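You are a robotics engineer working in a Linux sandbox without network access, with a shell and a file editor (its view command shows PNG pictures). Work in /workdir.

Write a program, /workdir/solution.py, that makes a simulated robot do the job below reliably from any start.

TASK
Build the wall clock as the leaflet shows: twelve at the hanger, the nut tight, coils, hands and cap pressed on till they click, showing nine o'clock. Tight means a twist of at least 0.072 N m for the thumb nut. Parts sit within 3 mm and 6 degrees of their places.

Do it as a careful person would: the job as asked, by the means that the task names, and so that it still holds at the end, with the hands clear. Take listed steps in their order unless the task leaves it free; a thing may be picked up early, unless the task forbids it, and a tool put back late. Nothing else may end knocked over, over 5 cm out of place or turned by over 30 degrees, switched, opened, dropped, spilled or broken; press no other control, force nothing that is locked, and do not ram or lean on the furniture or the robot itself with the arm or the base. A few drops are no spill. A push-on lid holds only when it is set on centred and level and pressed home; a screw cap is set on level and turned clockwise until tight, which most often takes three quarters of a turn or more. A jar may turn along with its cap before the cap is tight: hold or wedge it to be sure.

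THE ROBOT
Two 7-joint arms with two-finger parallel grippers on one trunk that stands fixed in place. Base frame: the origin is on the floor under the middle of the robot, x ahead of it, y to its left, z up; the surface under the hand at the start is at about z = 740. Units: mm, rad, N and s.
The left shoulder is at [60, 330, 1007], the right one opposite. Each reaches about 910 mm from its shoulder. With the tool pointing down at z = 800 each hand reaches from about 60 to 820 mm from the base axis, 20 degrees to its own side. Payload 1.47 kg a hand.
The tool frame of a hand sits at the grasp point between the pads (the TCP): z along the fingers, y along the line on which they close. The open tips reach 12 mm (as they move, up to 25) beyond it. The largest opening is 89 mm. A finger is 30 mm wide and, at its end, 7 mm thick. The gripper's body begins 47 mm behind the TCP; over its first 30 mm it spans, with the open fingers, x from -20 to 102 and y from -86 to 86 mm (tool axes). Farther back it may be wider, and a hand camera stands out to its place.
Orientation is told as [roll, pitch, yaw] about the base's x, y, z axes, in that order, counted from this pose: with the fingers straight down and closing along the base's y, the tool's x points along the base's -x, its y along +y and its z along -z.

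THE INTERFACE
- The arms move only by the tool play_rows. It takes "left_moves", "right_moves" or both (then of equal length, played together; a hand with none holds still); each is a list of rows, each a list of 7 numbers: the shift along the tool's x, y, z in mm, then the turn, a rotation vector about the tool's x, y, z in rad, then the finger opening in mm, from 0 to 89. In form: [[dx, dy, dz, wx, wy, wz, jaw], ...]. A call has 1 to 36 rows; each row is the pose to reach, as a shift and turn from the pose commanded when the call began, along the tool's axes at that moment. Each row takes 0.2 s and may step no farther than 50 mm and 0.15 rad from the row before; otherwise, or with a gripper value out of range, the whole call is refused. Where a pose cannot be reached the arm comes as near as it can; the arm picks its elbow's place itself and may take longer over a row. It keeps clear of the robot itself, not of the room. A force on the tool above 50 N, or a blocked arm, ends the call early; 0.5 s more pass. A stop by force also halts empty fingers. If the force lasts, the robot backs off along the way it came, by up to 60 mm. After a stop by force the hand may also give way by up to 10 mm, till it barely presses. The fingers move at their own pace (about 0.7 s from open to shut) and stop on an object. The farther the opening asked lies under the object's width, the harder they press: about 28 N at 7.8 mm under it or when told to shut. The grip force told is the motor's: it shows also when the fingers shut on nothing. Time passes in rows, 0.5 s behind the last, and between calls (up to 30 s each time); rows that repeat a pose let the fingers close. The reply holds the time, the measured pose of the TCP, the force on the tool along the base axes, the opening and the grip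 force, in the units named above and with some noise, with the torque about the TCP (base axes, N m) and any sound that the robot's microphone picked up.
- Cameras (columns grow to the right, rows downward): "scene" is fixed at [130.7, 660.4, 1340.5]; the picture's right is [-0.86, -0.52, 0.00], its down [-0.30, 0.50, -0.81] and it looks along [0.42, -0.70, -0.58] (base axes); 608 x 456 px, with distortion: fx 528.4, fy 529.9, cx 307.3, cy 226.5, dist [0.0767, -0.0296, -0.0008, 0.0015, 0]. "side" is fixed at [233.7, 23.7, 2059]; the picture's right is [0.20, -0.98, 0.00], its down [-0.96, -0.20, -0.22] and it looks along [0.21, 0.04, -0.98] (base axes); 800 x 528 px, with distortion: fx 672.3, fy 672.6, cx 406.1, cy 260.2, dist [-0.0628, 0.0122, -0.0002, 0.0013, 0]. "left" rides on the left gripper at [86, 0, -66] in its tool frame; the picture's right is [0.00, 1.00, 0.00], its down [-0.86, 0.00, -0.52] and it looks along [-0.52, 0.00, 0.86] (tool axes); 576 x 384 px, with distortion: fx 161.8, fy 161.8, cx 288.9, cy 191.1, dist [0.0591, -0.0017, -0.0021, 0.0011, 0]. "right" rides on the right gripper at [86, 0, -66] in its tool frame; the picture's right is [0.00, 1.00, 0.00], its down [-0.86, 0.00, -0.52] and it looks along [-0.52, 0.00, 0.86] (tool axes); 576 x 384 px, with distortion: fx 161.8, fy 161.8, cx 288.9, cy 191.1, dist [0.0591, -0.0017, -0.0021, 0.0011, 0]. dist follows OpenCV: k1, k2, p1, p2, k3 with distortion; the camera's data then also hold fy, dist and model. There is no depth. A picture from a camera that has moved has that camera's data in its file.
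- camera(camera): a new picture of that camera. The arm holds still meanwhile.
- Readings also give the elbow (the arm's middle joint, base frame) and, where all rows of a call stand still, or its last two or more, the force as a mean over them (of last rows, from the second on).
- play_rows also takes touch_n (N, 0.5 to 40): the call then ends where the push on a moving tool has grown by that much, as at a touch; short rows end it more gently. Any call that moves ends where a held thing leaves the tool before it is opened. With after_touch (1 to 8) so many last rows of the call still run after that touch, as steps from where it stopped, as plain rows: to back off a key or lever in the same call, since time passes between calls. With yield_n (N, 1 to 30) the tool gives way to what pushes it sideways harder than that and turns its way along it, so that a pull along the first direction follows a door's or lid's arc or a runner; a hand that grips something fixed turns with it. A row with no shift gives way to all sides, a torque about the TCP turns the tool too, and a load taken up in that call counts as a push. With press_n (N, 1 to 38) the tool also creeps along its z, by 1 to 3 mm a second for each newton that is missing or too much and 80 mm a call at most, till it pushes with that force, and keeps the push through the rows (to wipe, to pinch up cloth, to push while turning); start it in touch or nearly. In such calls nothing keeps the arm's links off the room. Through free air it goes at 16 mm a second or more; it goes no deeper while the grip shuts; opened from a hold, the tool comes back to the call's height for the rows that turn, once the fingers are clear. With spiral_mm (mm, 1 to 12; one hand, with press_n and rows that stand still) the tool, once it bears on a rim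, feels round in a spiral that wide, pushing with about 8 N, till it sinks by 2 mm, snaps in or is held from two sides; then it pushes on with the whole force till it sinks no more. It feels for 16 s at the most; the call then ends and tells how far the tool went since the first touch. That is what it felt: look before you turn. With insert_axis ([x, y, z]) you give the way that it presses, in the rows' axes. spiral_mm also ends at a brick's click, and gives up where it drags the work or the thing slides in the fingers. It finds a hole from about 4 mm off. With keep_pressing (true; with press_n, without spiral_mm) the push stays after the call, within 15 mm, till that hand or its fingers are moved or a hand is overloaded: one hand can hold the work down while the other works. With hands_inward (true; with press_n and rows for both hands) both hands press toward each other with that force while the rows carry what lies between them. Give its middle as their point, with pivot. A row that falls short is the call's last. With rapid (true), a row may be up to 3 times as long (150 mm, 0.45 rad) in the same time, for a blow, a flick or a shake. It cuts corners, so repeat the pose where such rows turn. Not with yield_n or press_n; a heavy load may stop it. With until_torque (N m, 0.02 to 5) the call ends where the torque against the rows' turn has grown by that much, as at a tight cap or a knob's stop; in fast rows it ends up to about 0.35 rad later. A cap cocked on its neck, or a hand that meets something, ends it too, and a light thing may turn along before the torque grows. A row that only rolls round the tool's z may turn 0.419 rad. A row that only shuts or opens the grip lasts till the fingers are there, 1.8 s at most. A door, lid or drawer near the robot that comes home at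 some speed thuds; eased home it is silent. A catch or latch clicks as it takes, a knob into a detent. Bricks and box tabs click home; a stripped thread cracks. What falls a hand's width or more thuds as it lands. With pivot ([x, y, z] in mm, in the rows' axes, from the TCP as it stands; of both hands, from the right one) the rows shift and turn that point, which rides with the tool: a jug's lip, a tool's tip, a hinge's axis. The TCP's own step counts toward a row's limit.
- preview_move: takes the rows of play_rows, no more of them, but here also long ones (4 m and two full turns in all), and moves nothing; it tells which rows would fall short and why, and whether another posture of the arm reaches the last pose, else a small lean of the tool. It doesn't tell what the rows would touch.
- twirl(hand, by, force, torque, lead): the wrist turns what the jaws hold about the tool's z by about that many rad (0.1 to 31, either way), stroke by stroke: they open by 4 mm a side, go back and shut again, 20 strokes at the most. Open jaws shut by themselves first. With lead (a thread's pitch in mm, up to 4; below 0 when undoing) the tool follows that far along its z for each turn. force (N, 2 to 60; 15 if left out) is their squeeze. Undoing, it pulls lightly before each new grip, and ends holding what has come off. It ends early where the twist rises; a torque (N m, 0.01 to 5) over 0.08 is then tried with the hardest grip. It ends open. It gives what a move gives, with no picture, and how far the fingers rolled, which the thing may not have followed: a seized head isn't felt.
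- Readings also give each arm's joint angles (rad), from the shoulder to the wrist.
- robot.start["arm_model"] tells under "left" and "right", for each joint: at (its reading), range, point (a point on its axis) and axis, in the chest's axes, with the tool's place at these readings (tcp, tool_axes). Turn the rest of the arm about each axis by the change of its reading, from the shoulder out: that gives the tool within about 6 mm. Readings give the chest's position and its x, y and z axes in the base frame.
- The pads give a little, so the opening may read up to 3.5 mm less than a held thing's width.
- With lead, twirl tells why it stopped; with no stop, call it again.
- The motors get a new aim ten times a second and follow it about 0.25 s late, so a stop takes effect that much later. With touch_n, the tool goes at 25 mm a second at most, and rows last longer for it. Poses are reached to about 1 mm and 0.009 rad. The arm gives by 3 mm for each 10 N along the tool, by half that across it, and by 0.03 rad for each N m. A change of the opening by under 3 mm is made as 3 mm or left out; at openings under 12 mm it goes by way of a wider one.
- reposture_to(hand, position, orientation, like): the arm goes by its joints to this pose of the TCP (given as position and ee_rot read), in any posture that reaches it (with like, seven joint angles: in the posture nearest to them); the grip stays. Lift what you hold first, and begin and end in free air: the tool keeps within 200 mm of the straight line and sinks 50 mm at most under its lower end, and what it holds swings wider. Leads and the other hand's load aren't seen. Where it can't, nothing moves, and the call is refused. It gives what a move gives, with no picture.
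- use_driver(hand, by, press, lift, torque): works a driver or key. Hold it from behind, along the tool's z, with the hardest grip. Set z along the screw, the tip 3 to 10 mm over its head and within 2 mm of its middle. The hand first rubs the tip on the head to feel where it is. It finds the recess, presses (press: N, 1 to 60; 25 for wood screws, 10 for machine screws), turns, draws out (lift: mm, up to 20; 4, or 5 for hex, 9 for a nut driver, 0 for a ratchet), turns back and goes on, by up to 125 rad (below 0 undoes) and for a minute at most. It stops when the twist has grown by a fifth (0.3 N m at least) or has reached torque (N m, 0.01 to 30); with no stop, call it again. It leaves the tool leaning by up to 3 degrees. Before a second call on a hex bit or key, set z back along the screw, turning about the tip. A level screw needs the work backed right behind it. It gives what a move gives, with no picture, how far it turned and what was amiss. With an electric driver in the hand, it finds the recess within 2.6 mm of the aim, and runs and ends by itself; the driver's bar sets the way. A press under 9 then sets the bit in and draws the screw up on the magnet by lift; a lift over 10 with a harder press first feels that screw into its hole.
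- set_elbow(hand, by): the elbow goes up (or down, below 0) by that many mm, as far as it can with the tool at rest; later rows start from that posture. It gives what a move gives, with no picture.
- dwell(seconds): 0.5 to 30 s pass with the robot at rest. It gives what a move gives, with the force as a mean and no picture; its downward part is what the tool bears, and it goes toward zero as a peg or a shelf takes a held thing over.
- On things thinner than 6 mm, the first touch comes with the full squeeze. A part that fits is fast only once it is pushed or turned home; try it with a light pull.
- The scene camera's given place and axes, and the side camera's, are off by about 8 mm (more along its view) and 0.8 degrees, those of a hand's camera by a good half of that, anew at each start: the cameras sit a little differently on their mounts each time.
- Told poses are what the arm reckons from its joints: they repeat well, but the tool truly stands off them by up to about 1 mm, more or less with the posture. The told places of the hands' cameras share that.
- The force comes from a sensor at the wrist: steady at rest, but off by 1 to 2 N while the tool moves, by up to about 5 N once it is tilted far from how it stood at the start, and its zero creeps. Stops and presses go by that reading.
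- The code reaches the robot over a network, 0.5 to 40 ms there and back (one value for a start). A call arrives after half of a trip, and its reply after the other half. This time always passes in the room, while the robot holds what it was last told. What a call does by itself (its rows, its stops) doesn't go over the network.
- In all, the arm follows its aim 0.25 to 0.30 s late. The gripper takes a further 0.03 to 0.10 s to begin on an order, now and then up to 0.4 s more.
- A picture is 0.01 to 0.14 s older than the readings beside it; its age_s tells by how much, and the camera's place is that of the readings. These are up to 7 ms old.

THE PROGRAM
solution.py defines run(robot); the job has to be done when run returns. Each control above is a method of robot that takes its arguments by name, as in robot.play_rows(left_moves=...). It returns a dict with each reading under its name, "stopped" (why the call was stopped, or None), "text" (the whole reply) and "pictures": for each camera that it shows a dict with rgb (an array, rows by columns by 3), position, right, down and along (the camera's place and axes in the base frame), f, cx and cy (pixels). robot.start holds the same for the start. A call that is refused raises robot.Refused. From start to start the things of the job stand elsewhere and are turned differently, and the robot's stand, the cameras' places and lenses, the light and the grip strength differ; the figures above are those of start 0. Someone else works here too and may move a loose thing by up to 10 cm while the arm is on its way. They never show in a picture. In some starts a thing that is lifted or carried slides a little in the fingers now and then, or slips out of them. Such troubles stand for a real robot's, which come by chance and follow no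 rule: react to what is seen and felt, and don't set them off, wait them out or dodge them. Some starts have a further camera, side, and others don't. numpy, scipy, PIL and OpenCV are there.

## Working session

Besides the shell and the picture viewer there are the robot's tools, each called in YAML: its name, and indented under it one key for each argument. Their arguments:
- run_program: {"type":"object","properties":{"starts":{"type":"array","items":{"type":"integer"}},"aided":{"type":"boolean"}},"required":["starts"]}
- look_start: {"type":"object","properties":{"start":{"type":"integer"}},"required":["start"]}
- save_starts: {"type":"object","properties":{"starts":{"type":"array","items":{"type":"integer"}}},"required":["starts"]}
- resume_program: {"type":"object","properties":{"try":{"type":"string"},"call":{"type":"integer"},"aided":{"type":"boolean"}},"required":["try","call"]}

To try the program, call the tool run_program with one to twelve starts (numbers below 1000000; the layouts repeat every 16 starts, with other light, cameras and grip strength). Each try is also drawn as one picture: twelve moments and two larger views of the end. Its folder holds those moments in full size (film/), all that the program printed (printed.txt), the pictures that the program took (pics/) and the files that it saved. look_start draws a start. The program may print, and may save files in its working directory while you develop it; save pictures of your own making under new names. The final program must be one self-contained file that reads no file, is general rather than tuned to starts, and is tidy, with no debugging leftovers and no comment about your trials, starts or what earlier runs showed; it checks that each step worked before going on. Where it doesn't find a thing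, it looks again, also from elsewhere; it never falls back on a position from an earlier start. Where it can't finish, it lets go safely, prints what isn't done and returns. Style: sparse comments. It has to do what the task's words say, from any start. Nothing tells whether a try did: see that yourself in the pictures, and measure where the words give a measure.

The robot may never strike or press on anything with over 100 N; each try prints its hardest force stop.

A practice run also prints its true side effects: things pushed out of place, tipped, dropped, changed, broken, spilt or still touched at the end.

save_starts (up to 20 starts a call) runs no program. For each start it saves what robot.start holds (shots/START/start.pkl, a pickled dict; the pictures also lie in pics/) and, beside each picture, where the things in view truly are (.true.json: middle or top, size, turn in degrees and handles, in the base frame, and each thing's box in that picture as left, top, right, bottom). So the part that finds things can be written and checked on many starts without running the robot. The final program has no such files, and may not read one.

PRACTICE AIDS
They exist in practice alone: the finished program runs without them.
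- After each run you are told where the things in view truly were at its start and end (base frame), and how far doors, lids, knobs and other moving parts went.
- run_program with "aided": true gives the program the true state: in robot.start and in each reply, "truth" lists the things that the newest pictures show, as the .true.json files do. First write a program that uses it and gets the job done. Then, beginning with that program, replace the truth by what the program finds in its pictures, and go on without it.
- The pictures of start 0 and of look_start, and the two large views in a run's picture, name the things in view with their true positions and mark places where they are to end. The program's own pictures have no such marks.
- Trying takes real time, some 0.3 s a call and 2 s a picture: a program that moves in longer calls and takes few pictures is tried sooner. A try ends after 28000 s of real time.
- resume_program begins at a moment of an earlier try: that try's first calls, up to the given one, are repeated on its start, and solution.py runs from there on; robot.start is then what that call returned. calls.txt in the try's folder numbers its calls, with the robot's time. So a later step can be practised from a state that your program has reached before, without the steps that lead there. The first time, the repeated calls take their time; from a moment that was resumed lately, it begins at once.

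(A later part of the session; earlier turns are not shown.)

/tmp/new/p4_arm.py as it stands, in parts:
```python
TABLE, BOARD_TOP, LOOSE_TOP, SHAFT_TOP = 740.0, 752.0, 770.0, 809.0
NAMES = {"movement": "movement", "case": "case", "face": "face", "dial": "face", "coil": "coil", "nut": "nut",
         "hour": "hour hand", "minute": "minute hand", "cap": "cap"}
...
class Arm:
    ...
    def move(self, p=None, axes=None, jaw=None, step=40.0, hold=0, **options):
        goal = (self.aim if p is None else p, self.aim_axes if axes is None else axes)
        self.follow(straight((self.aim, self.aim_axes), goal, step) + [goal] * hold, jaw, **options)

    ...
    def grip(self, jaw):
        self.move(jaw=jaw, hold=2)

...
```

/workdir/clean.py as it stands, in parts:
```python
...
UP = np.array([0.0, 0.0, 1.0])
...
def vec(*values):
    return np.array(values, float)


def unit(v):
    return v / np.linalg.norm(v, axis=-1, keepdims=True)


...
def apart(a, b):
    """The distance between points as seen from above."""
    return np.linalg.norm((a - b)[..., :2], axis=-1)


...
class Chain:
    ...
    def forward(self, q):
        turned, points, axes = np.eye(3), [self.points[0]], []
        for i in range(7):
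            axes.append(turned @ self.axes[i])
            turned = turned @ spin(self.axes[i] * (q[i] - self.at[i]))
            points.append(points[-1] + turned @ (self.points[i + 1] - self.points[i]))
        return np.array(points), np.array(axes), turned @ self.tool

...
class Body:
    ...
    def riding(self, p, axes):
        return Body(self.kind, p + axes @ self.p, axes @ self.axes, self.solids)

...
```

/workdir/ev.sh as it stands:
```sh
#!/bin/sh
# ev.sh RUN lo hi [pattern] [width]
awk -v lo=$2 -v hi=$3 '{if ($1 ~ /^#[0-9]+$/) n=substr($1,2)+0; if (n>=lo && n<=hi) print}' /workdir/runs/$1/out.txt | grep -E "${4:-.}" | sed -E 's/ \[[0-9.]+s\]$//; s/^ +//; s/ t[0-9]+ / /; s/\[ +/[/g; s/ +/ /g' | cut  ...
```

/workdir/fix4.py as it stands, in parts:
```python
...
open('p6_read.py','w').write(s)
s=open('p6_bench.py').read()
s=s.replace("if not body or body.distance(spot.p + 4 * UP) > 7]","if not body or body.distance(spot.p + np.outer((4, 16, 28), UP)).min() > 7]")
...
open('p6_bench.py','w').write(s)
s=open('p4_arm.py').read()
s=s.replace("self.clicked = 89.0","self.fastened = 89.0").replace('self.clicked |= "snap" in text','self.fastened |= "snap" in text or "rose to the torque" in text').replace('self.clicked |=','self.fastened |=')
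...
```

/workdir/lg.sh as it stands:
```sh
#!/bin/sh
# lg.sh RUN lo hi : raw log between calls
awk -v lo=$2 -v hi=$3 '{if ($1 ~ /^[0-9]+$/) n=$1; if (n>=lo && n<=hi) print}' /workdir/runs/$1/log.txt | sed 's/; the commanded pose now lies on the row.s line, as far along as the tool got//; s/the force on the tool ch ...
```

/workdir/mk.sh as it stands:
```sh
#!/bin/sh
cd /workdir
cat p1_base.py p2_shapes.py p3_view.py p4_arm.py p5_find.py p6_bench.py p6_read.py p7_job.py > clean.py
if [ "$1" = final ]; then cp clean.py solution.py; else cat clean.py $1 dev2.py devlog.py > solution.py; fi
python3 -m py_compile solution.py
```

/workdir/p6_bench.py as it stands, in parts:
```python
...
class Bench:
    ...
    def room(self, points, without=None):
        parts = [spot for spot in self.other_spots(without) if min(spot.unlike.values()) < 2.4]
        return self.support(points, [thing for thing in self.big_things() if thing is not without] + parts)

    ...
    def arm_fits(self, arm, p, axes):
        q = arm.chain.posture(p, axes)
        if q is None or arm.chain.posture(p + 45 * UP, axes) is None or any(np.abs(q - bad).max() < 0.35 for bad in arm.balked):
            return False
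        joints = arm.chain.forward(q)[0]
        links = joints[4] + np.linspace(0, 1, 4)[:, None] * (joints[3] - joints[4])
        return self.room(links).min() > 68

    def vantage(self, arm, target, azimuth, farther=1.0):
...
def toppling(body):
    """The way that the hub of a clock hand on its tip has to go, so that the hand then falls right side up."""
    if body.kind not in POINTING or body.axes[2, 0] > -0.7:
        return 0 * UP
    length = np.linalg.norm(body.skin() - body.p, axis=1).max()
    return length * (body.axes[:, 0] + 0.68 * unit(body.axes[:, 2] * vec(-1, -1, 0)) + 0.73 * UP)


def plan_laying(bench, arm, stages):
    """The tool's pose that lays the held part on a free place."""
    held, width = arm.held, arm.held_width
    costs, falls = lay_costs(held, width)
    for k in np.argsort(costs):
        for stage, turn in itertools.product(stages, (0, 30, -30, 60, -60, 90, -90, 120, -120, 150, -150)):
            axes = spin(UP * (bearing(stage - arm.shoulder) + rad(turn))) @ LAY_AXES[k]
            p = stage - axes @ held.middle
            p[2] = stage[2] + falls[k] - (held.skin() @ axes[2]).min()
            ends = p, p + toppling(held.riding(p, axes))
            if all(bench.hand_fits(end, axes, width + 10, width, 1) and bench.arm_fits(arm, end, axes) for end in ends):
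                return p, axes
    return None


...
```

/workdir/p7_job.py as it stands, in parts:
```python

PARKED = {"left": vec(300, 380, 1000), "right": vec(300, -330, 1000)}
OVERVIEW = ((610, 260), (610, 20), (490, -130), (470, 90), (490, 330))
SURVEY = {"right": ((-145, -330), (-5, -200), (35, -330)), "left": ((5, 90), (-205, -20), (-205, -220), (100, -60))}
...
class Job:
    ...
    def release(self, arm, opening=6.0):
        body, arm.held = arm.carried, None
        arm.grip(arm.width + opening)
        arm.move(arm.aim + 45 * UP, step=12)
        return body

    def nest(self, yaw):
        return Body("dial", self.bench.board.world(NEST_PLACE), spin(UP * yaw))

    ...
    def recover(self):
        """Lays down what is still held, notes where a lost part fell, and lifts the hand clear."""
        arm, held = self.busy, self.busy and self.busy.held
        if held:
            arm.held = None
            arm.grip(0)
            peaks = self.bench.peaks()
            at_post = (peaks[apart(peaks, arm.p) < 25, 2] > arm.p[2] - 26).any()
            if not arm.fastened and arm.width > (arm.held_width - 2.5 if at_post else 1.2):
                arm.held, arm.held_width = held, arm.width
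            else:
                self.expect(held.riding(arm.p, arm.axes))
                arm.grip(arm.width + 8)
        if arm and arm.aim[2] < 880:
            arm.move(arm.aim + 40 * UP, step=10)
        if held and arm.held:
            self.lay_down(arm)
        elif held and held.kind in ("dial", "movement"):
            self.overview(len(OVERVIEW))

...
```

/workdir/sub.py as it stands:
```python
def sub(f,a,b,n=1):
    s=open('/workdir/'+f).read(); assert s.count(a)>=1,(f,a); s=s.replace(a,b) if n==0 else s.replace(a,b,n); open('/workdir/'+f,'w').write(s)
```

```bash
cd /workdir && ./lg.sh 028_start20 68 80 330; echo; ./lg.sh 027_start20 76 81 330; echo; grep -h -o "row [0-9]*: [^;)]*" runs/0[12]*/log.txt | sed 's/row [0-9]*: //' | sort | uniq -c | sort -rn
```

```text
68 right=(23, [54.51, -70.52, -205.61, -0.63, -0.61, 1.51, 15.5]) -> 169.0 [300.9, -329.8, 1000.3] [0.007, -0.002, 3.136] [0.0, -0.4, 0.1] [0.05, 0.01, 0.0] 16.0 0.0 []
69 left=(34, [59.59, 603.46, 208.76, -0.29, -0.37, -1.29, 89.0]) -> 176.4 [360.2, -224.6, 793.0] [-0.002, -0.436, -1.827] [-0.1, 0.2, -0.2] [-0.04, -0.02, 0.01] 88.5 0.1 []
70 camera left ('examine', 'minute', 67)
71 left=(21, [25.87, -28.4, -11.78, 0.66, 0.0, 1.42, 89.0]) -> 181.1 [339.6, -189.7, 793.3] [0.002, -0.435, 2.885] [0.0, 0.2, 0.4] [-0.05, -0.04, -0.01] 88.5 0.1 []
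72 camera left ('examine', 'minute', 67)
73 left=(3, [-22.49, 0.02, -48.26, 0.0, 0.0, 0.0, 89.0]) -> 182.3 [339.2, -189.5, 846.5] [0.003, -0.435, 2.884] [-0.4, -0.2, -0.1] [0.02, -0.07, -0.03] 88.5 0.1 []
74 reposture_to hand=left position=[339.55, -189.14, 895.0] orientation=[0.0, -0.44, 2.88] -> 183.5 [339.9, -188.9, 895.2] [0.002, -0.434, 2.885] [-0.4, 0.4, 0.1] [-0.08, -0.08, 0.01] 88.5 0.0 []
75 left=(19, [69.28, -28.41, 81.97, 0.66, -0.0, 1.42, 89.0]) -> 186.4 [366.0, -169.0, 844.8] [-0.014, -0.393, 1.578] [-0.2, -0.1, 0.2] [0.0, -0.01, -0.03] 88.5 0.1 ['left hand out of reach, approached as far as the arm can: row 12 (row 12: the arm would meet the other arm; short by 4.0 mm and 0.14 rad)']
76 left=(4, [-15.32, -0.52, -36.95, 0.0, 0.0, 0.0, 89.0]) -> 187.8 [366.7, -168.7, 884.8] [-0.014, -0.393, 1.579] [-0.1, 0.3, -0.2] [-0.04, -0.01, -0.03] 88.5 0.0 []
   >>> recover done [0.0s]
77 left=(23, [67.88, -26.62, 73.28, 0.73, -0.02, 1.68, 89.0]) -> 189.1 [378.5, -173.6, 877.8] [-0.019, -0.369, 1.396] [-0.7, -0.7, -0.6] [0.09, -0.07, -0.05] 88.5 0.1 ['left hand out of reach, approached as far as the arm can: row 4 (row 4: the arm would meet the other arm; short by 10.0 mm and 0.122 rad)']
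78 left=(4, [-14.43, -0.71, -37.3, 0.0, 0.0, 0.0, 89.0]) -> 190.5 [378.7, -172.7, 918.1] [-0.019, -0.363, 1.396] [-0.1, 0.1, -0.4] [0.01, -0.02, -0.03] 88.5 0.0 []
   >>> recover done [0.0s]
79 left=(23, [74.28, 0.53, 122.49, 0.29, 0.29, 1.63, 89.0]) -> 195.7 [376.0, -198.1, 777.2] [0.002, 0.002, -0.26] [-0.2, 0.1, -0.2] [-0.01, -0.02, -0.01] 88.5 0.1 []
80 camera left ('examine', 'minute', 78)

76 camera left ('examine', 'minute', 69)
77 left=(3, [-22.54, -0.0, -48.35, 0.0, 0.0, 0.0, 89.0]) -> 184.9 [319.7, -170.1, 845.8] [0.002, -0.435, 2.869] [0.0, 0.0, 0.0] [0.0, -0.02, -0.02] 88.5 0.0 []
78 reposture_to hand=left position=[317.84, -169.59, 895.0] orientation=[0.0, -0.44, 2.87] -> 186.3 [318.4, -169.5, 894.8] [0.0, -0.438, 2.873] [0.0, -0.4, 0.5] [0.04, -0.04, -0.03] 88.5 0.1 []
79 left=(19, [69.12, -28.22, 81.97, 0.66, -0.0, 1.42, 89.0]) -> 189.0 [343.3, -149.7, 845.0] [-0.014, -0.379, 1.635] [-0.3, 0.0, 0.0] [0.0, -0.02, -0.02] 88.5 0.0 ['left hand out of reach, approached as far as the arm can: row 11 (row 11: the arm would meet the other arm; short by 2.0 mm and 0.07 rad)']
80 left=(4, [-14.8, -0.52, -37.16, 0.0, 0.0, 0.0, 89.0]) -> 190.3 [342.5, -149.7, 884.8] [-0.014, -0.379, 1.637] [-0.2, 0.1, -0.2] [0.0, -0.01, -0.01] 88.5 0.0 []
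   >>> recover done [0.0s]
81 left=(23, [68.9, -25.8, 73.51, 0.75, -0.03, 1.75, 89.0]) -> 195.5 [372.2, -185.2, 791.5] [0.002, -0.433, -0.274] [-0.4, -0.2, -0.5] [0.02, -0.06, 0.01] 88.5 0.0 []

     38 the arm would meet the other arm
      9 joint 7 at its end (1 is at the shoulder
      2 the arm is stretched
      1 joint 4, 5, 7 at its end (1 is at the shoulder
```

```bash
cd /workdir && cat hs.sh; ./hs.sh 028_start20 028_start3 2>&1 | sed -E 's/ (left|right) az [^;]*;//g; s/ sc [0-9.]+//g; s/#[0-9]+ lay/lay/g; s/#[0-9]+ (RIGHTED|MESS)/\1/g' | cut -c1-600; ./hs.sh 028_start8 | sed -E 's/ (left|right) az [^;]*;//g; s/ sc [0-9.]+//g; s/#[0-9]+ lay/lay/g; s/#[0-9]+ (RIGHTED|MESS)/\1/g' | cut -c1-500
```

```text
for r in "$@"; do echo == $r; ./ev.sh $r 40 999 'examine|MESS|RIGHT|Once|plan_ferry|plan_lay|roll' 190 | sed -E 's/examine (hour|minute) at \[[^]]*\] -> /EX /; s/ -> (minute|hour) p.*yaw [-0-9.]+ tilt ([0-9]+) sc 0.00.*/ tilt \2/; s/p\[[^]]*\] yaw [-0-9.]+ //; s/\| err.*\] T/T/; s/ dyaw.*//; s/plan_ferry //; s/plan_laying \[[^]]*\] z_axis \[[^ ]+ [^ ]+ /lay [/; s/ x_up [-0-9.]+//' | awk '{printf "%s; ", $0} /RIGHTED/ {print ""}'; echo; done
== 028_start20
#55 EX minute tilt 0 T0; MESS flip; #55 lay [-0.71] tilt 135; Once more the left arm stopped short; Once more the left arm stopped short; #88 EX minute tilt 0 T0; RIGHTED in 2; 
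#98 EX hour tilt 0 T0; MESS flip; #98 lay [-0.34] tilt 110; #117 EX hour tilt 180 T180; #117 lay [-0.5 ] tilt 120; #137 EX hour tilt 179 T180; #137 lay [-0.34] tilt 110; #157 EX hour tilt 0 T0; RIGHTED in 2; 
#165 EX minute tilt 0 T0; #165 lay [-1.] tilt 0; MESS drop; #185 EX None; #215 EX minute tilt 92 T90; #215 lay [-0.77] tilt 50; #234 EX minute tilt 90 T90; #234 lay [-0.77] tilt 50; #256 EX minute tilt 88 T90; #256 lay [-0.77] tilt 50; #281 EX minute tilt 89 T90; #281 lay [-0.77] tilt 50; #304 EX minute tilt 88 T90; #304 lay [-0.77] tilt 50; #328 EX minute tilt 89 T90; #328 lay [-0.77] tilt 50; #349 EX minute tilt 175 T175; #349 lay [-0.34] tilt 106; MESS drop; #371 EX minute tilt 89 T90; #371 lay [-0.77] tilt 50; #388 EX minute tilt 0 T0; RIGHTED in 1; 
#396 EX hour tilt 0 T0; #396 lay [-1.] tilt 0; MESS drop; #418 EX hour tilt 178 T180; #418 lay [-0.71] tilt 135; #440 EX hour tilt 179 T180; #440 lay [-0.34] tilt 110; #458 EX hour tilt 0 T0; RIGHTED in 2; 
#466 EX minute tilt 0 T0; #466 lay [-1.] tilt 0; MESS drop; #485 EX None; #514 EX minute tilt 176 T175; #514 lay [-0.34] tilt 107; #534 EX minute tilt 175 T176; #534 lay [-0.34] tilt 106; #557 EX minute tilt 0 T0; RIGHTED in 2; 

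== 028_start3
#55 EX None; #82 EX minute tilt 0 T0; MESS flip; #82 lay [-0.34] tilt 95; lay [-0.34] tilt 95; #112 EX minute tilt 90 T90; #112 lay [-0.77] tilt 50; #129 EX minute tilt 90 T90; #129 lay [-0.77] tilt 50; #146 EX minute tilt 90 T90; #146 lay [-0.77] tilt 50; #163 EX minute tilt 89 T90; #163 lay [-0.77] tilt 50; #183 EX minute tilt 88 T90; #183 lay [-0.77] tilt 50; #200 EX minute tilt 89 T90; #200 lay [-0.77] tilt 50; #218 EX hour tilt 0 T0; MESS flip; #218 lay [-0.34] tilt 110; #239 EX hour tilt 179 T180; #239 lay [-0.34] tilt 110; Once more the hour hand slipped in the fingers; #257 EX hour til
#283 EX minute tilt 174 T175; #283 lay [-0.34] tilt 106; Once more the minute hand slipped in the fingers; #299 EX minute tilt 0 T0; RIGHTED in 0; 
#307 EX minute tilt 0 T0; #307 lay [-1.] tilt 0; MESS drop; #325 EX None; #349 EX minute tilt 21 T21; #349 lay [-0.94] tilt 1; Once more the minute hand slipped in the fingers; #366 EX minute tilt 19 T19; #366 lay [-0.94] tilt 2; #384 EX minute tilt 0 T0; RIGHTED in 2; 
#392 EX hour tilt 0 T0; #392 lay [-1.] tilt 0; MESS drop; #412 EX None; #439 EX hour tilt 179 T180; #439 lay [-0.34] tilt 110; #459 EX hour tilt 89 T90; #459 lay [-0.77] tilt 50; #478 EX hour tilt 90 T90; #478 lay [-0.77] tilt 50; #495 EX hour tilt 178 T180; #495 lay [-0.71] tilt 120; #517 EX hour tilt 179 T180; #517 lay [-0.34] tilt 110; #537 EX hour tilt 0 T0; RIGHTED in 5; 
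#545 EX minute tilt 0 T0; #545 lay [-1.] tilt 0; MESS drop; #563 EX None; #588 EX minute tilt 91 T90; #588 lay [-0.77] tilt 50; #605 EX minute tilt 91 T90; #605 lay [-0.77] tilt 50; #624 EX minute tilt 175 T176; #624 lay [-0.34] tilt 106; #648 EX minute tilt 0 T0; RIGHTED in 3; 

== 028_start8
#55 EX minute tilt 0 T0; MESS flip; #55 lay [-0.34] tilt 110; #80 EX minute tilt 89 T90; #80 lay [-0.77] tilt 50; #98 EX minute tilt 91 T90; #98 lay [-0.77] tilt 50; #116 EX minute tilt 92 T90; #116 lay [-0.77] tilt 50; #133 EX minute tilt 174 T175; #133 lay [-0.34] tilt 106; #152 EX minute tilt 176 T176; #152 lay [-0.34] tilt 106; #173 EX minute tilt 87 T90; #173 lay [-0.77] tilt 50; #191 EX hour tilt 0 T0; MESS flip; #191 lay [-0.34] tilt 110; #212 EX None; #243 EX hour tilt 0 T0; RIGHTED in 0
#251 EX minute tilt 176 T175; #251 lay [-0.34] tilt 106; MESS drop; Once more the left arm stopped short; Once more the left arm stopped short; Once more the left arm stopped short; Once more the left arm stopped short; Once more the left arm stopped short; Once more the left arm stopped short; Once more the left arm stopped short; Once more the left arm stopped short; Once more the left arm stopped short; Once more the left arm stopped short; Once more the left arm stopped short; Once more the 
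```

```bash
cd /workdir && python3 - <<'E'
from sub import sub
sub('p7_job.py','PARKED = {"left": vec(300, 380, 1000), "right": vec(300, -330, 1000)}\n','')
sub('p4_arm.py','NAMES = {"movement"','PARKED = {"left": vec(300, 380, 1000), "right": vec(300, -330, 1000)}\nNAMES = {"movement"')
sub('p6_bench.py','''        joints = arm.chain.forward(q)[0]
        links = joints[4] + np.linspace(0, 1, 4)[:, None] * (joints[3] - joints[4])
        return self.room(links).min() > 68
''','''        joints, other_hand = arm.chain.forward(q)[0], PARKED["left" if arm.side == "right" else "right"] + vec(30, 0, 0)
        links = joints[4] + np.linspace(0, 1, 4)[:, None] * (joints[3] - joints[4])
        return apart(joints[4:7], other_hand).min() > 135 and self.room(links).min() > 68
''')
sub('p6_bench.py','''def plan_laying(bench, arm, stages):''','''def withdrawal(axes):
    """The way out from under a part that is laid down leaning on the lower finger."""
    return 3 * UP - 13 * unit(axes[:, 2] * vec(1, 1, 0)) if abs(axes[2, 1]) > 0.5 else 0 * UP


def plan_laying(bench, arm, stages):''')
sub('p6_bench.py','ends = p, p + toppling(held.riding(p, axes))','ends = p, p + toppling(held.riding(p, axes)) + withdrawal(axes)')
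sub('p7_job.py','''        arm.grip(arm.width + opening)
        arm.move(arm.aim + 45 * UP, step=12)
        return body
''','''        arm.grip(arm.width + opening)
        if withdrawal(arm.axes).any():
            arm.move(arm.aim + withdrawal(arm.axes), step=2)
        arm.move(arm.aim + 45 * UP, step=12)
        return body
''')
sub('p7_job.py','''            arm.move(arm.aim + 40 * UP, step=10)
        if held and arm.held:
''','''            arm.move(arm.aim + 40 * UP, step=10)
        if arm and arm.balked and not arm.held:
            arm.move(arm.aim + 80 * unit(PARKED[arm.side] - arm.aim), step=20)
        if held and arm.held:
''')
E
cat x3.py; cat x2.py; python3 lay.py | head -40
```

```text
def run(robot):
    job = Job(robot)
    job.attempt(job.prepare)
    rng = np.random.default_rng(int(robot.start['left_position'][0] * 100))
    for k in range(6):
        kind = ('minute', 'hour', 'minute')[k % 3]
        for step in range(7):
            try:
                body = job.find(kind)
                if step == 0:
                    if k < 2 and body.tilt < LEVEL:
                        fake = Body(kind, body.p + 6.3 * UP, body.axes @ spin(vec(math.pi, 0, 0)))
                        _say('MESS flip'); job.shift(fake)
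                    else:
                        arm, g = plan_ferry(job.bench, job.arms, body); job.take(arm, g)
                        p, axes = job.laying_pose(arm)
                        job.go(arm, p + 70 * UP, axes); arm.move(axes=spin(arm.carried.axes[:, 0] * rng.choice([-1, 1]) * 1.15) @ axes); arm.lower(arm.aim - 22 * UP)
                        _say('MESS drop'); job.expect(job.release(arm, 20))
                elif body.tilt < LEVEL:
                    _say('RIGHTED in', step - 1); break
                else:
                    job.shift(body)
            except Trouble as t:
                print('Once more', t); job.recover()
    job.finish()


import random as _random
_DROP = {'dial': 0.35, 'movement': 0.35, 'coil': 0.15, 'nut': 0.4, 'hour': 0.45, 'minute': 0.45, 'cap': 0.35}
_follow0, _travel0, _st = Arm.follow, Arm.travel, {'in': False, 'n': {}}
def _travel(self, *a, **k):
    _st['in'] = True
    try: return _travel0(self, *a, **k)
    finally: _st['in'] = False
def _follow(self, poses, jaw=None, **o):
    if 'rng' not in _st: _st['rng'] = _random.Random(int(self.robot.start['left_position'][0] * 1000))
    rng = _st['rng']
    if _st['in'] and self.held and len(poses) > 6 and not o and _st['n'].get(self.held.kind, 0) < 2 and rng.random() < _DROP[self.held.kind]:
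        _st['in'] = False
        _st['n'][self.held.kind] = _st['n'].get(self.held.kind, 0) + 1
        k = int(len(poses) * (0.25 + 0.6 * rng.random()))
        _follow0(self, poses[:k + 1], jaw)
        _say('TESTDROP', self.held.kind, self.carried.p.round())
        self.robot.play_rows(**{self.side + '_moves': [[0, 0, 0, 0, 0, 0, self.width + 8]] * 3})
        self.play([(self.aim, self.aim_axes)] * 3, 0)
        poses = poses[k + 1:] or [poses[-1]]
    return _follow0(self, poses, jaw, **o)
Arm.travel, Arm.follow = _travel, _follow
_press0 = Arm.press
def _press(self, force):
    if self.held and self.held.kind != 'coil' and _st['rng'].random() < 0.6:
        _say('TESTWEAK'); self.move(hold=5, press_n=2.5); return
    return _press0(self, force)
Arm.press = _press
0 board [593.0, 90.0] move 706,-112,776 y91 | coil 438,20,748 y-64 | coil 426,-100,747 y-155 T139 | coil 543,-35,760 y-90 | coil 543,-95,760 y-90 | hour 610,-72,755 y-98 | minu 638,-193,755 y-141 | cap 361,-47,746 y-148 | nut 519,-138,756 y101
1 board [593.0, 140.0] move 664,-41,776 y-80 | coil 431,25,748 y21 | coil 407,-21,748 y-117 | coil 535,25,760 y-141 | coil 543,-45,760 y-90 | hour 587,-19,755 y127 | minu 674,-149,751 y-51 T20 | cap 455,-81,758 y63 | nut 504,-164,744 y-23 T180
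2 board [593.0, 90.0] move 707,-38,776 y69 | coil 488,-35,760 y-90 | coil 458,-90,760 y149 | coil 543,-35,760 y-90 | coil 543,-95,760 y-90 | hour 669,-134,755 y19 | minu 587,-193,754 y-15 T27 | cap 441,-169,746 y109 T132 | nut 543,-155,756 y-90
3 board [693.0, 140.0] move 817,176,776 y-86 | coil 525,58,748 y79 | coil 532,-9,747 y-73 T139 | coil 632,11,760 y-135 | coil 643,-45,760 y-90 | hour 697,-7,755 y-92 | minu 741,-123,755 y-68 | cap 427,-25,746 y21 | nut 643,-105,756 y-90
4 board [593.0, 140.0] move 714,-14,776 y-5 | coil 420,-5,748 y-25 | coil 409,-71,748 y-153 | coil 543,15,760 y-90 | coil 543,-45,760 y-90 | hour 610,-22,755 y-98 | minu 665,-101,755 y-43 | cap 523,-155,746 y96 T92 | nut 543,-105,756 y-90
5 board [643.0, 140.0] move 760,-33,776 y41 | coil 470,106,748 y8 | coil 473,-34,748 y92 | coil 593,15,760 y-90 | coil 561,-37,760 y-33 | hour 660,-22,755 y-98 | minu 660,-93,755 y50 | cap 507,-99,758 y28 | nut 593,-105,756 y-90
6 board [643.0, 140.0] move 717,-24,776 y174 | coil 478,85,748 y75 | coil 517,-16,760 y160 | coil 563,20,760 y180 | coil 593,-45,760 y-90 | hour 660,-23,755 y-98 | minu 636,-101,755 y-149 | cap 552,-164,746 y-73 T67 | nut 593,-105,756 y-90
7 board [643.0, 140.0] move 765,51,776 y176 | coil 490,94,752 y118 T32 | coil 476,-33,748 y-98 | coil 574,31,760 y173 | coil 584,-11,760 y-67 | hour 632,-32,755 y-172 | minu 642,-106,755 y-41 | cap 380,-70,746 y10 | nut 584,-130,756 y29
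8 board [643.0, 140.0] move 733,7,776 y12 | coil 514,9,760 y-94 | coil 548,-71,760 y31 | coil 593,15,760 y-90 | coil 593,-45,760 y-90 | hour 631,-29,755 y94 | minu 738,-104,755 y-60 | cap 599,-179,746 y-72 | nut 593,-105,756 y-90
9 board [593.0, 90.0] move 680,-79,776 y113 | coil 436,-15,748 y-81 | coil 390,-83,748 y-65 | coil 506,-17,760 y-4 | coil 543,-95,760 y-90 | hour 610,-72,755 y-98 | minu 633,-153,755 y-84 | cap 331,-87,746 y-83 | nut 523,-160,756 y123
10 board [643.0, 140.0] move 763,160,776 y24 | coil 483,-9,748 y17 | coil 520,-52,760 y154 | coil 593,15,760 y-90 | coil 564,-40,760 y110 | hour 656,-41,755 y-41 | minu 686,-126,755 y-96 | cap 356,-45,746 y-52 | nut 548,-137,756 y-118
11 board [643.0, 40.0] move 754,-119,776 y29 | coil 473,-2,748 y-100 | coil 541,-106,760 y-50 | coil 593,-85,760 y-90 | coil 593,-145,760 y-90 | hour 655,-127,755 y68 | minu 617,-190,755 y110 | cap 470,-195,746 y88 T155 | nut 561,-216,756 y151
12 board [643.0, 90.0] move 775,119,776 y-2 | coil 509,-17,760 y-67 | coil 504,-93,760 y-172 | coil 574,-15,760 y-100 | coil 593,-95,760 y-90 | hour 638,-103,755 y77 | minu 752,-169,755 y-6 | cap 554,-148,758 y115 | nut 576,-183,756 y-27
13 board [593.0, 140.0] move 719,104,776 y-16 | coil 395,30,748 y113 | coil 440,-67,753 y-89 T35 | coil 543,15,760 y-90 | coil 543,-45,760 y-90 | hour 588,-7,755 y-135 | minu 663,-96,755 y-159 | cap 476,-154,746 y-106 | nut 543,-105,756 y-90
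14 board [643.0, 140.0] move 772,-14,776 y-9 | coil 538,15,760 y-90 | coil 552,-33,760 y8 | coil 593,15,760 y-90 | coil 593,-45,760 y-90 | hour 711,-50,755 y70 | minu 669,-148,752 y26 T23 | cap 490,-112,746 y-67 | nut 577,-85,756 y-77
15 board [593.0, 140.0] move 656,-66,776 y106 | coil 488,15,760 y-90 | coil 458,-27,760 y101 | coil 543,15,760 y-90 | coil 513,-45,760 y-120 | hour 587,-31,755 y-48 | minu 665,-147,745 y-98 T56 | cap 465,-81,758 y-56 | nut 543,-105,756 y-90
```

```bash
cd /workdir && ./mk.sh x3.py
```

```text
(no output)
```

run_program:
  starts: [20,3,8]
  aided: true

```text
start 20: the program ran to its end; ended at 1035 s after 409 calls; force stops 0; side effects: none; picture: runs/029_start20/film.png
truly, at the start (base frame, mm): clock movement middle [714.0, -14.0, 776.0], turned -5.0 degrees; pink clock face middle [593.0, 335.0, 768.0], turned -140.0 degrees; hour coil middle [420.0, -5.0, 748.0], turned -25.0 degrees; hour coil middle [409.0, -71.0, 748.0], turned -153.0 degrees; hour coil middle [543.0, 15.0, 760.0], turned -90.0 degrees; hour coil middle [543.0, -45.0, 760.0], turned -90.0 degrees; thumb nut middle [543.0, -105.0, 756.0], turned -90.0 degrees; hour hand middle [610.0, -22.0, 755.0], turned -98.0 degrees; minute hand middle [665.0, -101.0, 755.0], turned -43.0 degrees; pearl cap middle [523.0, -155.0, 746.0], turned 96.0 degrees; clock case middle [571.0, 140.0, 769.0], turned -90.0 degrees; green work board middle [593.0, 140.0, 757.0], turned -90.0 degrees
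truly, at the end (base frame, mm): clock movement middle [714.0, -14.0, 776.0], turned -5.0 degrees; pink clock face middle [593.0, 335.0, 768.0], turned -140.0 degrees; hour coil middle [420.0, -5.0, 748.0], turned -25.0 degrees; hour coil middle [409.0, -71.0, 748.0], turned -153.0 degrees; hour coil middle [543.0, 15.0, 760.0], turned -90.0 degrees; hour coil middle [543.0, -45.0, 760.0], turned -90.0 degrees; thumb nut middle [543.0, -105.0, 756.0], turned -90.0 degrees; hour hand middle [389.0, 214.0, 743.0], turned -158.0 degrees; minute hand middle [359.0, 53.0, 743.0], turned -68.0 degrees; pearl cap middle [523.0, -155.0, 746.0], turned 96.0 degrees; clock case middle [571.0, 140.0, 769.0], turned -90.0 degrees
#63 Once more the grip missed the minute hand

start 3: the program ran to its end; ended at 893 s after 350 calls; force stops 0; side effects: none; picture: runs/029_start3/film.png
truly, at the start (base frame, mm): clock movement middle [817.0, 176.0, 776.0], turned -86.0 degrees; pink clock face middle [693.0, 335.0, 768.0], turned -140.0 degrees; hour coil middle [525.0, 58.0, 748.0], turned 79.0 degrees; hour coil middle [532.0, -9.0, 747.0], turned -73.0 degrees; hour coil middle [632.0, 11.0, 760.0], turned -135.0 degrees; hour coil middle [643.0, -45.0, 760.0], turned -90.0 degrees; thumb nut middle [643.0, -105.0, 756.0], turned -90.0 degrees; hour hand middle [697.0, -7.0, 755.0], turned -92.0 degrees; minute hand middle [741.0, -123.0, 755.0], turned -68.0 degrees; pearl cap middle [427.0, -25.0, 746.0], turned 21.0 degrees; clock case middle [671.0, 140.0, 769.0], turned -90.0 degrees; green work board middle [693.0, 140.0, 757.0], turned -90.0 degrees
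truly, at the end (base frame, mm): clock movement middle [817.0, 176.0, 776.0], turned -86.0 degrees; pink clock face middle [693.0, 335.0, 768.0], turned -140.0 degrees; hour coil middle [525.0, 58.0, 748.0], turned 79.0 degrees; hour coil middle [532.0, -9.0, 747.0], turned -73.0 degrees; hour coil middle [632.0, 11.0, 760.0], turned -135.0 degrees; hour coil middle [643.0, -45.0, 760.0], turned -90.0 degrees; thumb nut middle [643.0, -105.0, 756.0], turned -90.0 degrees; hour hand middle [494.0, -148.0, 743.0], turned -5.0 degrees; minute hand middle [555.0, -97.0, 756.0], turned -179.0 degrees; pearl cap middle [427.0, -25.0, 746.0], turned 21.0 degrees
#70 Once more the right arm stopped short
#97 Once more the hour hand slipped in the fingers
#129 Once more the left arm stopped short
#297 Once more the left arm stopped short
#307 Once more the fingers can't get at the minute hand
#317 Once more the fingers can't get at the minute hand
#327 Once more the fingers can't get at the minute hand
#337 Once more the fingers can't get at the minute hand
#347 Once more the fingers can't get at the minute hand

start 8: the program ran to its end; ended at 902 s after 361 calls; force stops 0; side effects: none; picture: runs/029_start8/film.png
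truly, at the start (base frame, mm): clock movement middle [733.0, 7.0, 776.0], turned 12.0 degrees; pink clock face middle [643.0, 335.0, 768.0], turned -140.0 degrees; hour coil middle [514.0, 9.0, 760.0], turned -94.0 degrees; hour coil middle [548.0, -71.0, 760.0], turned 31.0 degrees; hour coil middle [593.0, 15.0, 760.0], turned -90.0 degrees; hour coil middle [593.0, -45.0, 760.0], turned -90.0 degrees; thumb nut middle [593.0, -105.0, 756.0], turned -90.0 degrees; hour hand middle [631.0, -29.0, 755.0], turned 94.0 degrees; minute hand middle [738.0, -104.0, 755.0], turned -60.0 degrees; pearl cap middle [599.0, -179.0, 746.0], turned -72.0 degrees; clock case middle [621.0, 140.0, 769.0], turned -90.0 degrees; green work board middle [643.0, 140.0, 757.0], turned -90.0 degrees
truly, at the end (base frame, mm): clock movement middle [733.0, 7.0, 776.0], turned 12.0 degrees; pink clock face middle [643.0, 335.0, 768.0], turned -140.0 degrees; hour coil middle [514.0, 9.0, 760.0], turned -94.0 degrees; hour coil middle [548.0, -71.0, 760.0], turned 31.0 degrees; hour coil middle [593.0, 15.0, 760.0], turned -90.0 degrees; hour coil middle [593.0, -45.0, 760.0], turned -90.0 degrees; thumb nut middle [593.0, -105.0, 756.0], turned -90.0 degrees; hour hand middle [312.0, -73.0, 743.0], turned 15.0 degrees; minute hand middle [431.0, -127.0, 743.0], turned -125.0 degrees; pearl cap middle [599.0, -179.0, 746.0], turned -72.0 degrees
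#150 Once more the left arm stopped short
#230 Once more the left arm stopped short
```

```bash
cd /workdir; ./hs.sh 029_start20 029_start3 029_start8 2>&1 | sed -E 's/ (left|right) az [^;]*;//g; s/ sc [0-9.]+//g; s/#[0-9]+ lay/lay/g; s/#[0-9]+ (RIGHTED|MESS)/\1/g' | cut -c1-420; grep -h "out of reach" runs/029*/log.txt | sed -E 's/=\(.*\) ->/ ->/' | cut -c1-330
```

```text
== 029_start20
#55 EX minute tilt 0 T0; MESS flip; #55 Once more the grip missed the minute hand; #76 EX minute tilt 0 T0; RIGHTED in 0; 
#87 EX hour tilt 0 T0; MESS flip; #87 lay [-0.34] tilt 110; #108 EX hour tilt 180 T180; #108 lay [-0.71] tilt 136; #130 EX hour tilt 179 T180; #130 lay [-0.34] tilt 110; #150 EX hour tilt 89 T90; #150 lay [-0.77] tilt 50; #169 EX hour tilt 89 T90; #169 lay [-0.77] tilt 50; #192 EX hour tilt 90 T90; #192 lay [-0.77] tilt 50; #217 EX hour tilt 90 T90; #217 lay [-0.77] tilt 50; #239 EX minute tilt 0 T0; #239 lay [-1.] t
#274 EX minute tilt 0 T0; #274 lay [-1.] tilt 0; MESS drop; #300 EX minute tilt 0 T0; RIGHTED in 0; 
#310 EX hour tilt 179 T180; #310 lay [-0.34] tilt 110; MESS drop; #330 EX hour tilt 0 T0; RIGHTED in 0; 
#338 EX minute tilt 0 T0; #338 lay [-1.] tilt 0; MESS drop; #364 EX minute tilt 88 T90; #364 lay [-0.77] tilt 50; #384 EX minute tilt 174 T175; #384 lay [-0.34] tilt 106; #407 EX minute tilt 0 T0; RIGHTED in 2; 

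== 029_start3
#55 EX minute tilt 0 T0; MESS flip; #55 lay [-0.34] tilt 80; Once more the right arm stopped short; #83 EX minute tilt 0 T0; RIGHTED in 1; 
#91 EX hour tilt 0 T0; MESS flip; #91 Once more the hour hand slipped in the fingers; #109 EX hour tilt 0 T0; RIGHTED in 0; 
#117 EX minute tilt 0 T0; #117 lay [-1.] tilt 0; MESS drop; Once more the left arm stopped short; #139 EX minute tilt 0 T0; RIGHTED in 1; 
#167 EX minute tilt 0 T0; #167 lay [-1.] tilt 0; MESS drop; #186 EX None; #215 EX minute tilt 0 T0; RIGHTED in 0; 
#223 EX hour tilt 0 T0; #223 lay [-1.] tilt 0; MESS drop; #248 EX None; #273 EX hour tilt 0 T0; RIGHTED in 0; 
#283 EX minute tilt 0 T0; #283 lay [-1.] tilt 0; MESS drop; Once more the left arm stopped short; #307 EX minute tilt 77 T76; #307 None None; #307 None None; Once more the fingers can't get at the minute hand; #317 EX minute tilt 75 T76; #317 None None; #317 None None; Once more the fingers can't get at the minute hand; #327 EX minute tilt 75 T76; #327 None None; #327 None None; Once more the fingers can't get at the
== 029_start8
#55 EX minute tilt 0 T0; MESS flip; #55 lay [-0.34] tilt 110; #80 EX minute tilt 0 T0; RIGHTED in 0; 
#88 EX hour tilt 0 T0; MESS flip; #88 lay [-0.34] tilt 110; #108 EX hour tilt 179 T180; #108 lay [-0.34] tilt 111; #129 EX hour tilt 0 T0; RIGHTED in 1; 
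#137 EX minute tilt 0 T0; #137 lay [-1.] tilt 0; MESS drop; Once more the left arm stopped short; #162 EX minute tilt 0 T0; RIGHTED in 1; 
#170 EX minute tilt 0 T0; #170 lay [-1.] tilt 0; MESS drop; #191 EX None; #223 EX minute tilt 175 T175; #223 lay [-0.34] tilt 106; Once more the left arm stopped short; lay [-0.34] tilt 106; #246 EX minute tilt 0 T0; RIGHTED in 1; 
#256 EX hour tilt 0 T0; #256 lay [-1.] tilt 0; MESS drop; #275 EX None; #302 EX hour tilt 0 T0; RIGHTED in 0; 
#310 EX minute tilt 0 T0; #310 lay [-1.] tilt 0; MESS drop; #329 EX None; #358 EX minute tilt 0 T0; RIGHTED in 0; 

128 play_rows left -> 326.3 [492.2, -142.5, 835.9] [-1.145, 0.004, 2.335] [-0.1, 0.3, 0.2] [-0.06, 0.01, -0.06] 32.0 0.1 ['left hand out of reach, approached as far as the arm can: row 2 (row 2: the arm would meet the other arm; short by 4.0 mm and 0.0 rad)', 'stops so far: 1']
129 play_rows left -> 327.6 [492.3, -142.6, 836.2] [-1.145, 0.005, 2.335] [-0.2, 0.1, 0.0] [-0.03, -0.02, -0.05] 88.7 0.0 ['left hand out of reach, approached as far as the arm can: row 1 (row 1: the arm would meet the other arm; short by 17.0 mm and 0.0 rad)', 'stops so far: 1']
130 play_rows left -> 328.4 [492.3, -142.6, 836.1] [-1.145, 0.005, 2.335] [-0.3, 0.0, 0.2] [-0.04, -0.01, -0.06] 88.7 0.0 ['left hand out of reach, approached as far as the arm can: row 1 (row 1: the arm would meet the other arm; short by 10.0 mm and 0.0 rad)', 'stops so far: 1']
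296 play_rows left -> 754.0 [491.9, -97.7, 856.7] [-1.15, -0.002, 2.388] [0.4, 0.5, 0.2] [-0.06, 0.03, -0.03] 32.0 0.1 ['left hand out of reach, approached as far as the arm can: row 4 (row 4: the arm would meet the other arm; short by 6.0 mm and 0.0 rad)', 'stops so far: 1']
297 play_rows left -> 755.4 [492.0, -97.7, 856.6] [-1.15, 0.0, 2.388] [0.4, 0.5, 0.1] [-0.05, 0.02, -0.02] 88.7 0.1 ['left hand out of reach, approached as far as the arm can: row 1 (row 1: the arm would meet the other arm; short by 13.0 mm and 0.0 rad)', 'stops so far: 1']
298 play_rows left -> 756.2 [492.0, -97.7, 856.6] [-1.15, 0.0, 2.388] [0.4, 0.5, 0.0] [-0.04, 0.02, -0.03] 88.7 0.1 ['left hand out of reach, approached as far as the arm can: row 1 (row 1: the arm would meet the other arm; short by 10.0 mm and 0.0 rad)', 'stops so far: 1']
145 play_rows left -> 373.8 [452.9, -150.9, 836.5] [-0.613, 0.007, 2.26] [0.1, -0.6, 0.2] [0.06, 0.03, 0.03] 12.1 28.1 ['left hand out of reach, approached as far as the arm can: row 6 (row 6: the arm would meet the other arm; short by 0.0 mm and 0.157 rad)']
149 play_rows left -> 380.5 [442.4, -158.2, 819.0] [-0.611, 0.007, 2.262] [0.4, -0.3, 0.2] [0.04, 0.06, 0.03] 32.0 0.0 ['left hand out of reach, approached as far as the arm can: row 1 (row 1: the arm would meet the other arm; short by 10.0 mm and 0.0 rad)']
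150 play_rows left -> 381.8 [442.4, -158.2, 819.0] [-0.611, 0.007, 2.262] [0.3, -0.4, 0.3] [0.05, 0.06, 0.02] 88.9 0.1 ['left hand out of reach, approached as far as the arm can: row 1 (row 1: the arm would meet the other arm; short by 13.0 mm and 0.0 rad)']
151 play_rows left -> 382.5 [442.4, -158.2, 819.0] [-0.611, 0.007, 2.262] [0.2, -0.4, 0.3] [0.04, 0.05, 0.02] 88.9 0.1 ['left hand out of reach, approached as far as the arm can: row 1 (row 1: the arm would meet the other arm; short by 10.0 mm and 0.0 rad)']
230 play_rows left -> 573.8 [449.3, -151.0, 917.5] [-0.161, 0.651, -2.801] [0.6, -0.4, 0.9] [0.01, 0.15, 0.04] 12.1 27.9 ['left hand out of reach, approached as far as the arm can: row 14 (row 14: the arm would meet the other arm; short by 6.0 mm and 0.105 rad)']
```

```bash
cd /workdir && grep -h -o 'PARKED = .*' old1/* old2/* fix*.py runs/*/solution.py 2>/dev/null | sort | uniq -c; ls runs/029_start3 | head -20; ./lg.sh 029_start3 66 72 260; ./lg.sh 029_start20 154 162 220
```

```text
      2 PARKED = {"left": vec(300, 380, 1000), "right": vec(260, -430, 1000)}
     55 PARKED = {"left": vec(300, 380, 1000), "right": vec(300, -330, 1000)}
c004.pkl
c006.pkl
c011.pkl
c013.pkl
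c017.pkl
c019.pkl
c024.pkl
c026.pkl
c028.pkl
c030.pkl
c032.pkl
c034.pkl
c036.pkl
c038.pkl
c041.pkl
c043.pkl
c045.pkl
c047.pkl
c049.pkl
c053.pkl
66 right=(3, [0.0, 0.0, 0.0, 0.0, 0.0, 0.0, 21.9]) -> 160.1 [449.0, -107.7, 780.1] [0.005, 1.222, 2.518] [0.5, 0.2, 0.4] [0.03, 0.05, -0.08] 22.1 0.1 []
67 right=(4, [42.29, 0.08, -15.38, 0.0, 0.0, 0.0, 21.9]) -> 161.5 [449.3, -108.5, 825.4] [0.007, 1.22, 2.52] [0.4, 0.4, 0.4] [0.02, 0.05, -0.1] 22.1 0.1 []
68 right=(3, [42.04, 0.09, -15.34, 0.0, 0.0, 0.0, 21.9]) -> 162.7 [449.2, -107.8, 869.5] [0.007, 1.22, 2.52] [0.2, 0.3, 0.5] [0.02, 0.04, -0.08] 22.1 0.1 []
69 reposture_to hand=right position=[449.15, -108.05, 920.0] orientation=[0.01, 1.22, 2.52] -> 164.0 [449.3, -107.8, 920.3] [0.016, 1.215, 2.529] [0.3, -0.3, 0.4] [0.06, 0.05, -0.02] 22.1 0.1 []
70 right=(21, [77.73, 267.5, -18.1, 0.38, -1.18, -0.55, 21.9]) -> 168.9 [301.8, -331.4, 996.4] [0.035, -0.012, 3.114] [0.1, -1.0, -0.2] [0.1, -0.01, 0.0] 22.1 0.1 ['the right forearm leant on something, up to 31 N', 'stops so far: 1', 'stopped in row 19 (right
   >>> recover done [0.0s]
71 right=(1, [0.0, 0.0, 0.0, 0.0, 0.0, 0.0, 21.9]) -> 169.7 [301.6, -330.9, 996.8] [0.035, -0.011, 3.114] [0.1, -0.2, 0.5] [0.03, 0.0, 0.0] 22.1 0.1 ['stops so far: 1']
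72 reposture_to hand=right position=[301.8, -331.4, 1046.4] orientation=[0.04, -0.01, 3.11] -> 171.2 [302.1, -331.5, 1046.0] [0.038, -0.011, 3.115] [0.2, -0.4, 0.3] [0.08, 0.01, -0.01] 22.1 0.1 ['stops so far: 1']
154 left=(3, [0.0, 0.0, 0.0, 0.0, 0.0, 0.0, 0.0]) -> 375.6 [399.7, 54.6, 770.5] [0.019, 0.524, 0.281] [0.1, 0.3, 0.2] [-0.04, -0.03, 0.0] 7.0 27.8 []
   >>> seize left width 7.0 [0.1s]
155 left=(3, [10.0, -0.01, -17.32, 0.0, 0.0, 0.0, 0.0]) -> 376.7 [399.4, 54.7, 791.1] [0.019, 0.524, 0.281] [0.0, 0.2, 0.1] [-0.03, -0.03, -0.01] 7.0 28.1 []
   >>> plan_laying [587.5  -7.3 784. ] z_axis [ 0.57  0.31 -0.77] -> hour p[601.8 -12.6 767. ] yaw 89.0 tilt 50 sc 0.00 | err [217.3 -53.6  -2. ] T90 dyaw -106.0 [0.0s]
156 left=(36, [-131.6, -109.66, -100.56, -0.91, -0.91, 1.13, 0.0]) -> 384.5 [587.2, -7.3, 809.7] [0.698, 0.002, -1.079] [0.0, 0.1, -0.4] [0.02, 0.0, -0.02] 7.0 27.7 []
157 left=(20, [-0.03, -16.97, 20.28, 0.0, 0.0, 0.0, 0.0]) touch_n=3 -> 389.0 [587.5, -7.6, 785.9] [0.7, 0.002, -1.079] [0.2, 0.2, 0.0] [0.03, -0.03, -0.03] 7.0 27.7 ["stopped in row 20 (left hand): TOUCH"]
   >>> lower short 2.37 foot [601.8 -12.9 768.9] F [0.2 0.2 0. ] [0.0s]
158 left=(3, [0.0, 0.0, 0.0, 0.0, 0.0, 0.0, 17.0]) -> 390.3 [587.5, -7.6, 785.9] [0.7, 0.002, -1.079] [-0.4, 0.0, -0.7] [0.05, -0.08, -0.03] 16.8 0.1 []
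159 left=(7, [-0.0, -8.03, -10.66, 0.0, 0.0, 0.0, 17.0]) -> 392.3 [576.0, -13.5, 788.8] [0.7, 0.002, -1.079] [-0.1, 0.3, -0.6] [0.01, -0.04, -0.04] 16.8 0.0 []
160 left=(4, [0.04, 28.94, -34.46, 0.0, 0.0, 0.0, 17.0]) -> 393.6 [575.6, -13.0, 833.2] [0.698, 0.001, -1.079] [-0.4, 0.0, -0.7] [0.05, -0.08, -0.03] 16.8 0.0 []
161 left=(26, [21.4, 18.56, -31.74, 0.02, 0.62, -2.7, 89.0]) -> 399.4 [560.4, 2.4, 869.5] [-0.223, -0.157, 1.73] [-0.3, 0.0, -0.3] [0.03, -0.03, -0.02] 88.9 0.0 []
162 left=(31, [35.8, 19.0, 53.85, -0.56, -0.32, -2.66, 89.0]) -> 406.1 [558.0, -25.3, 808.0] [-0.002, -0.21, -1.864] [-0.3, 0.4, -0.3] [-0.06, -0.06, 0.01] 88.9 0.0 []
```

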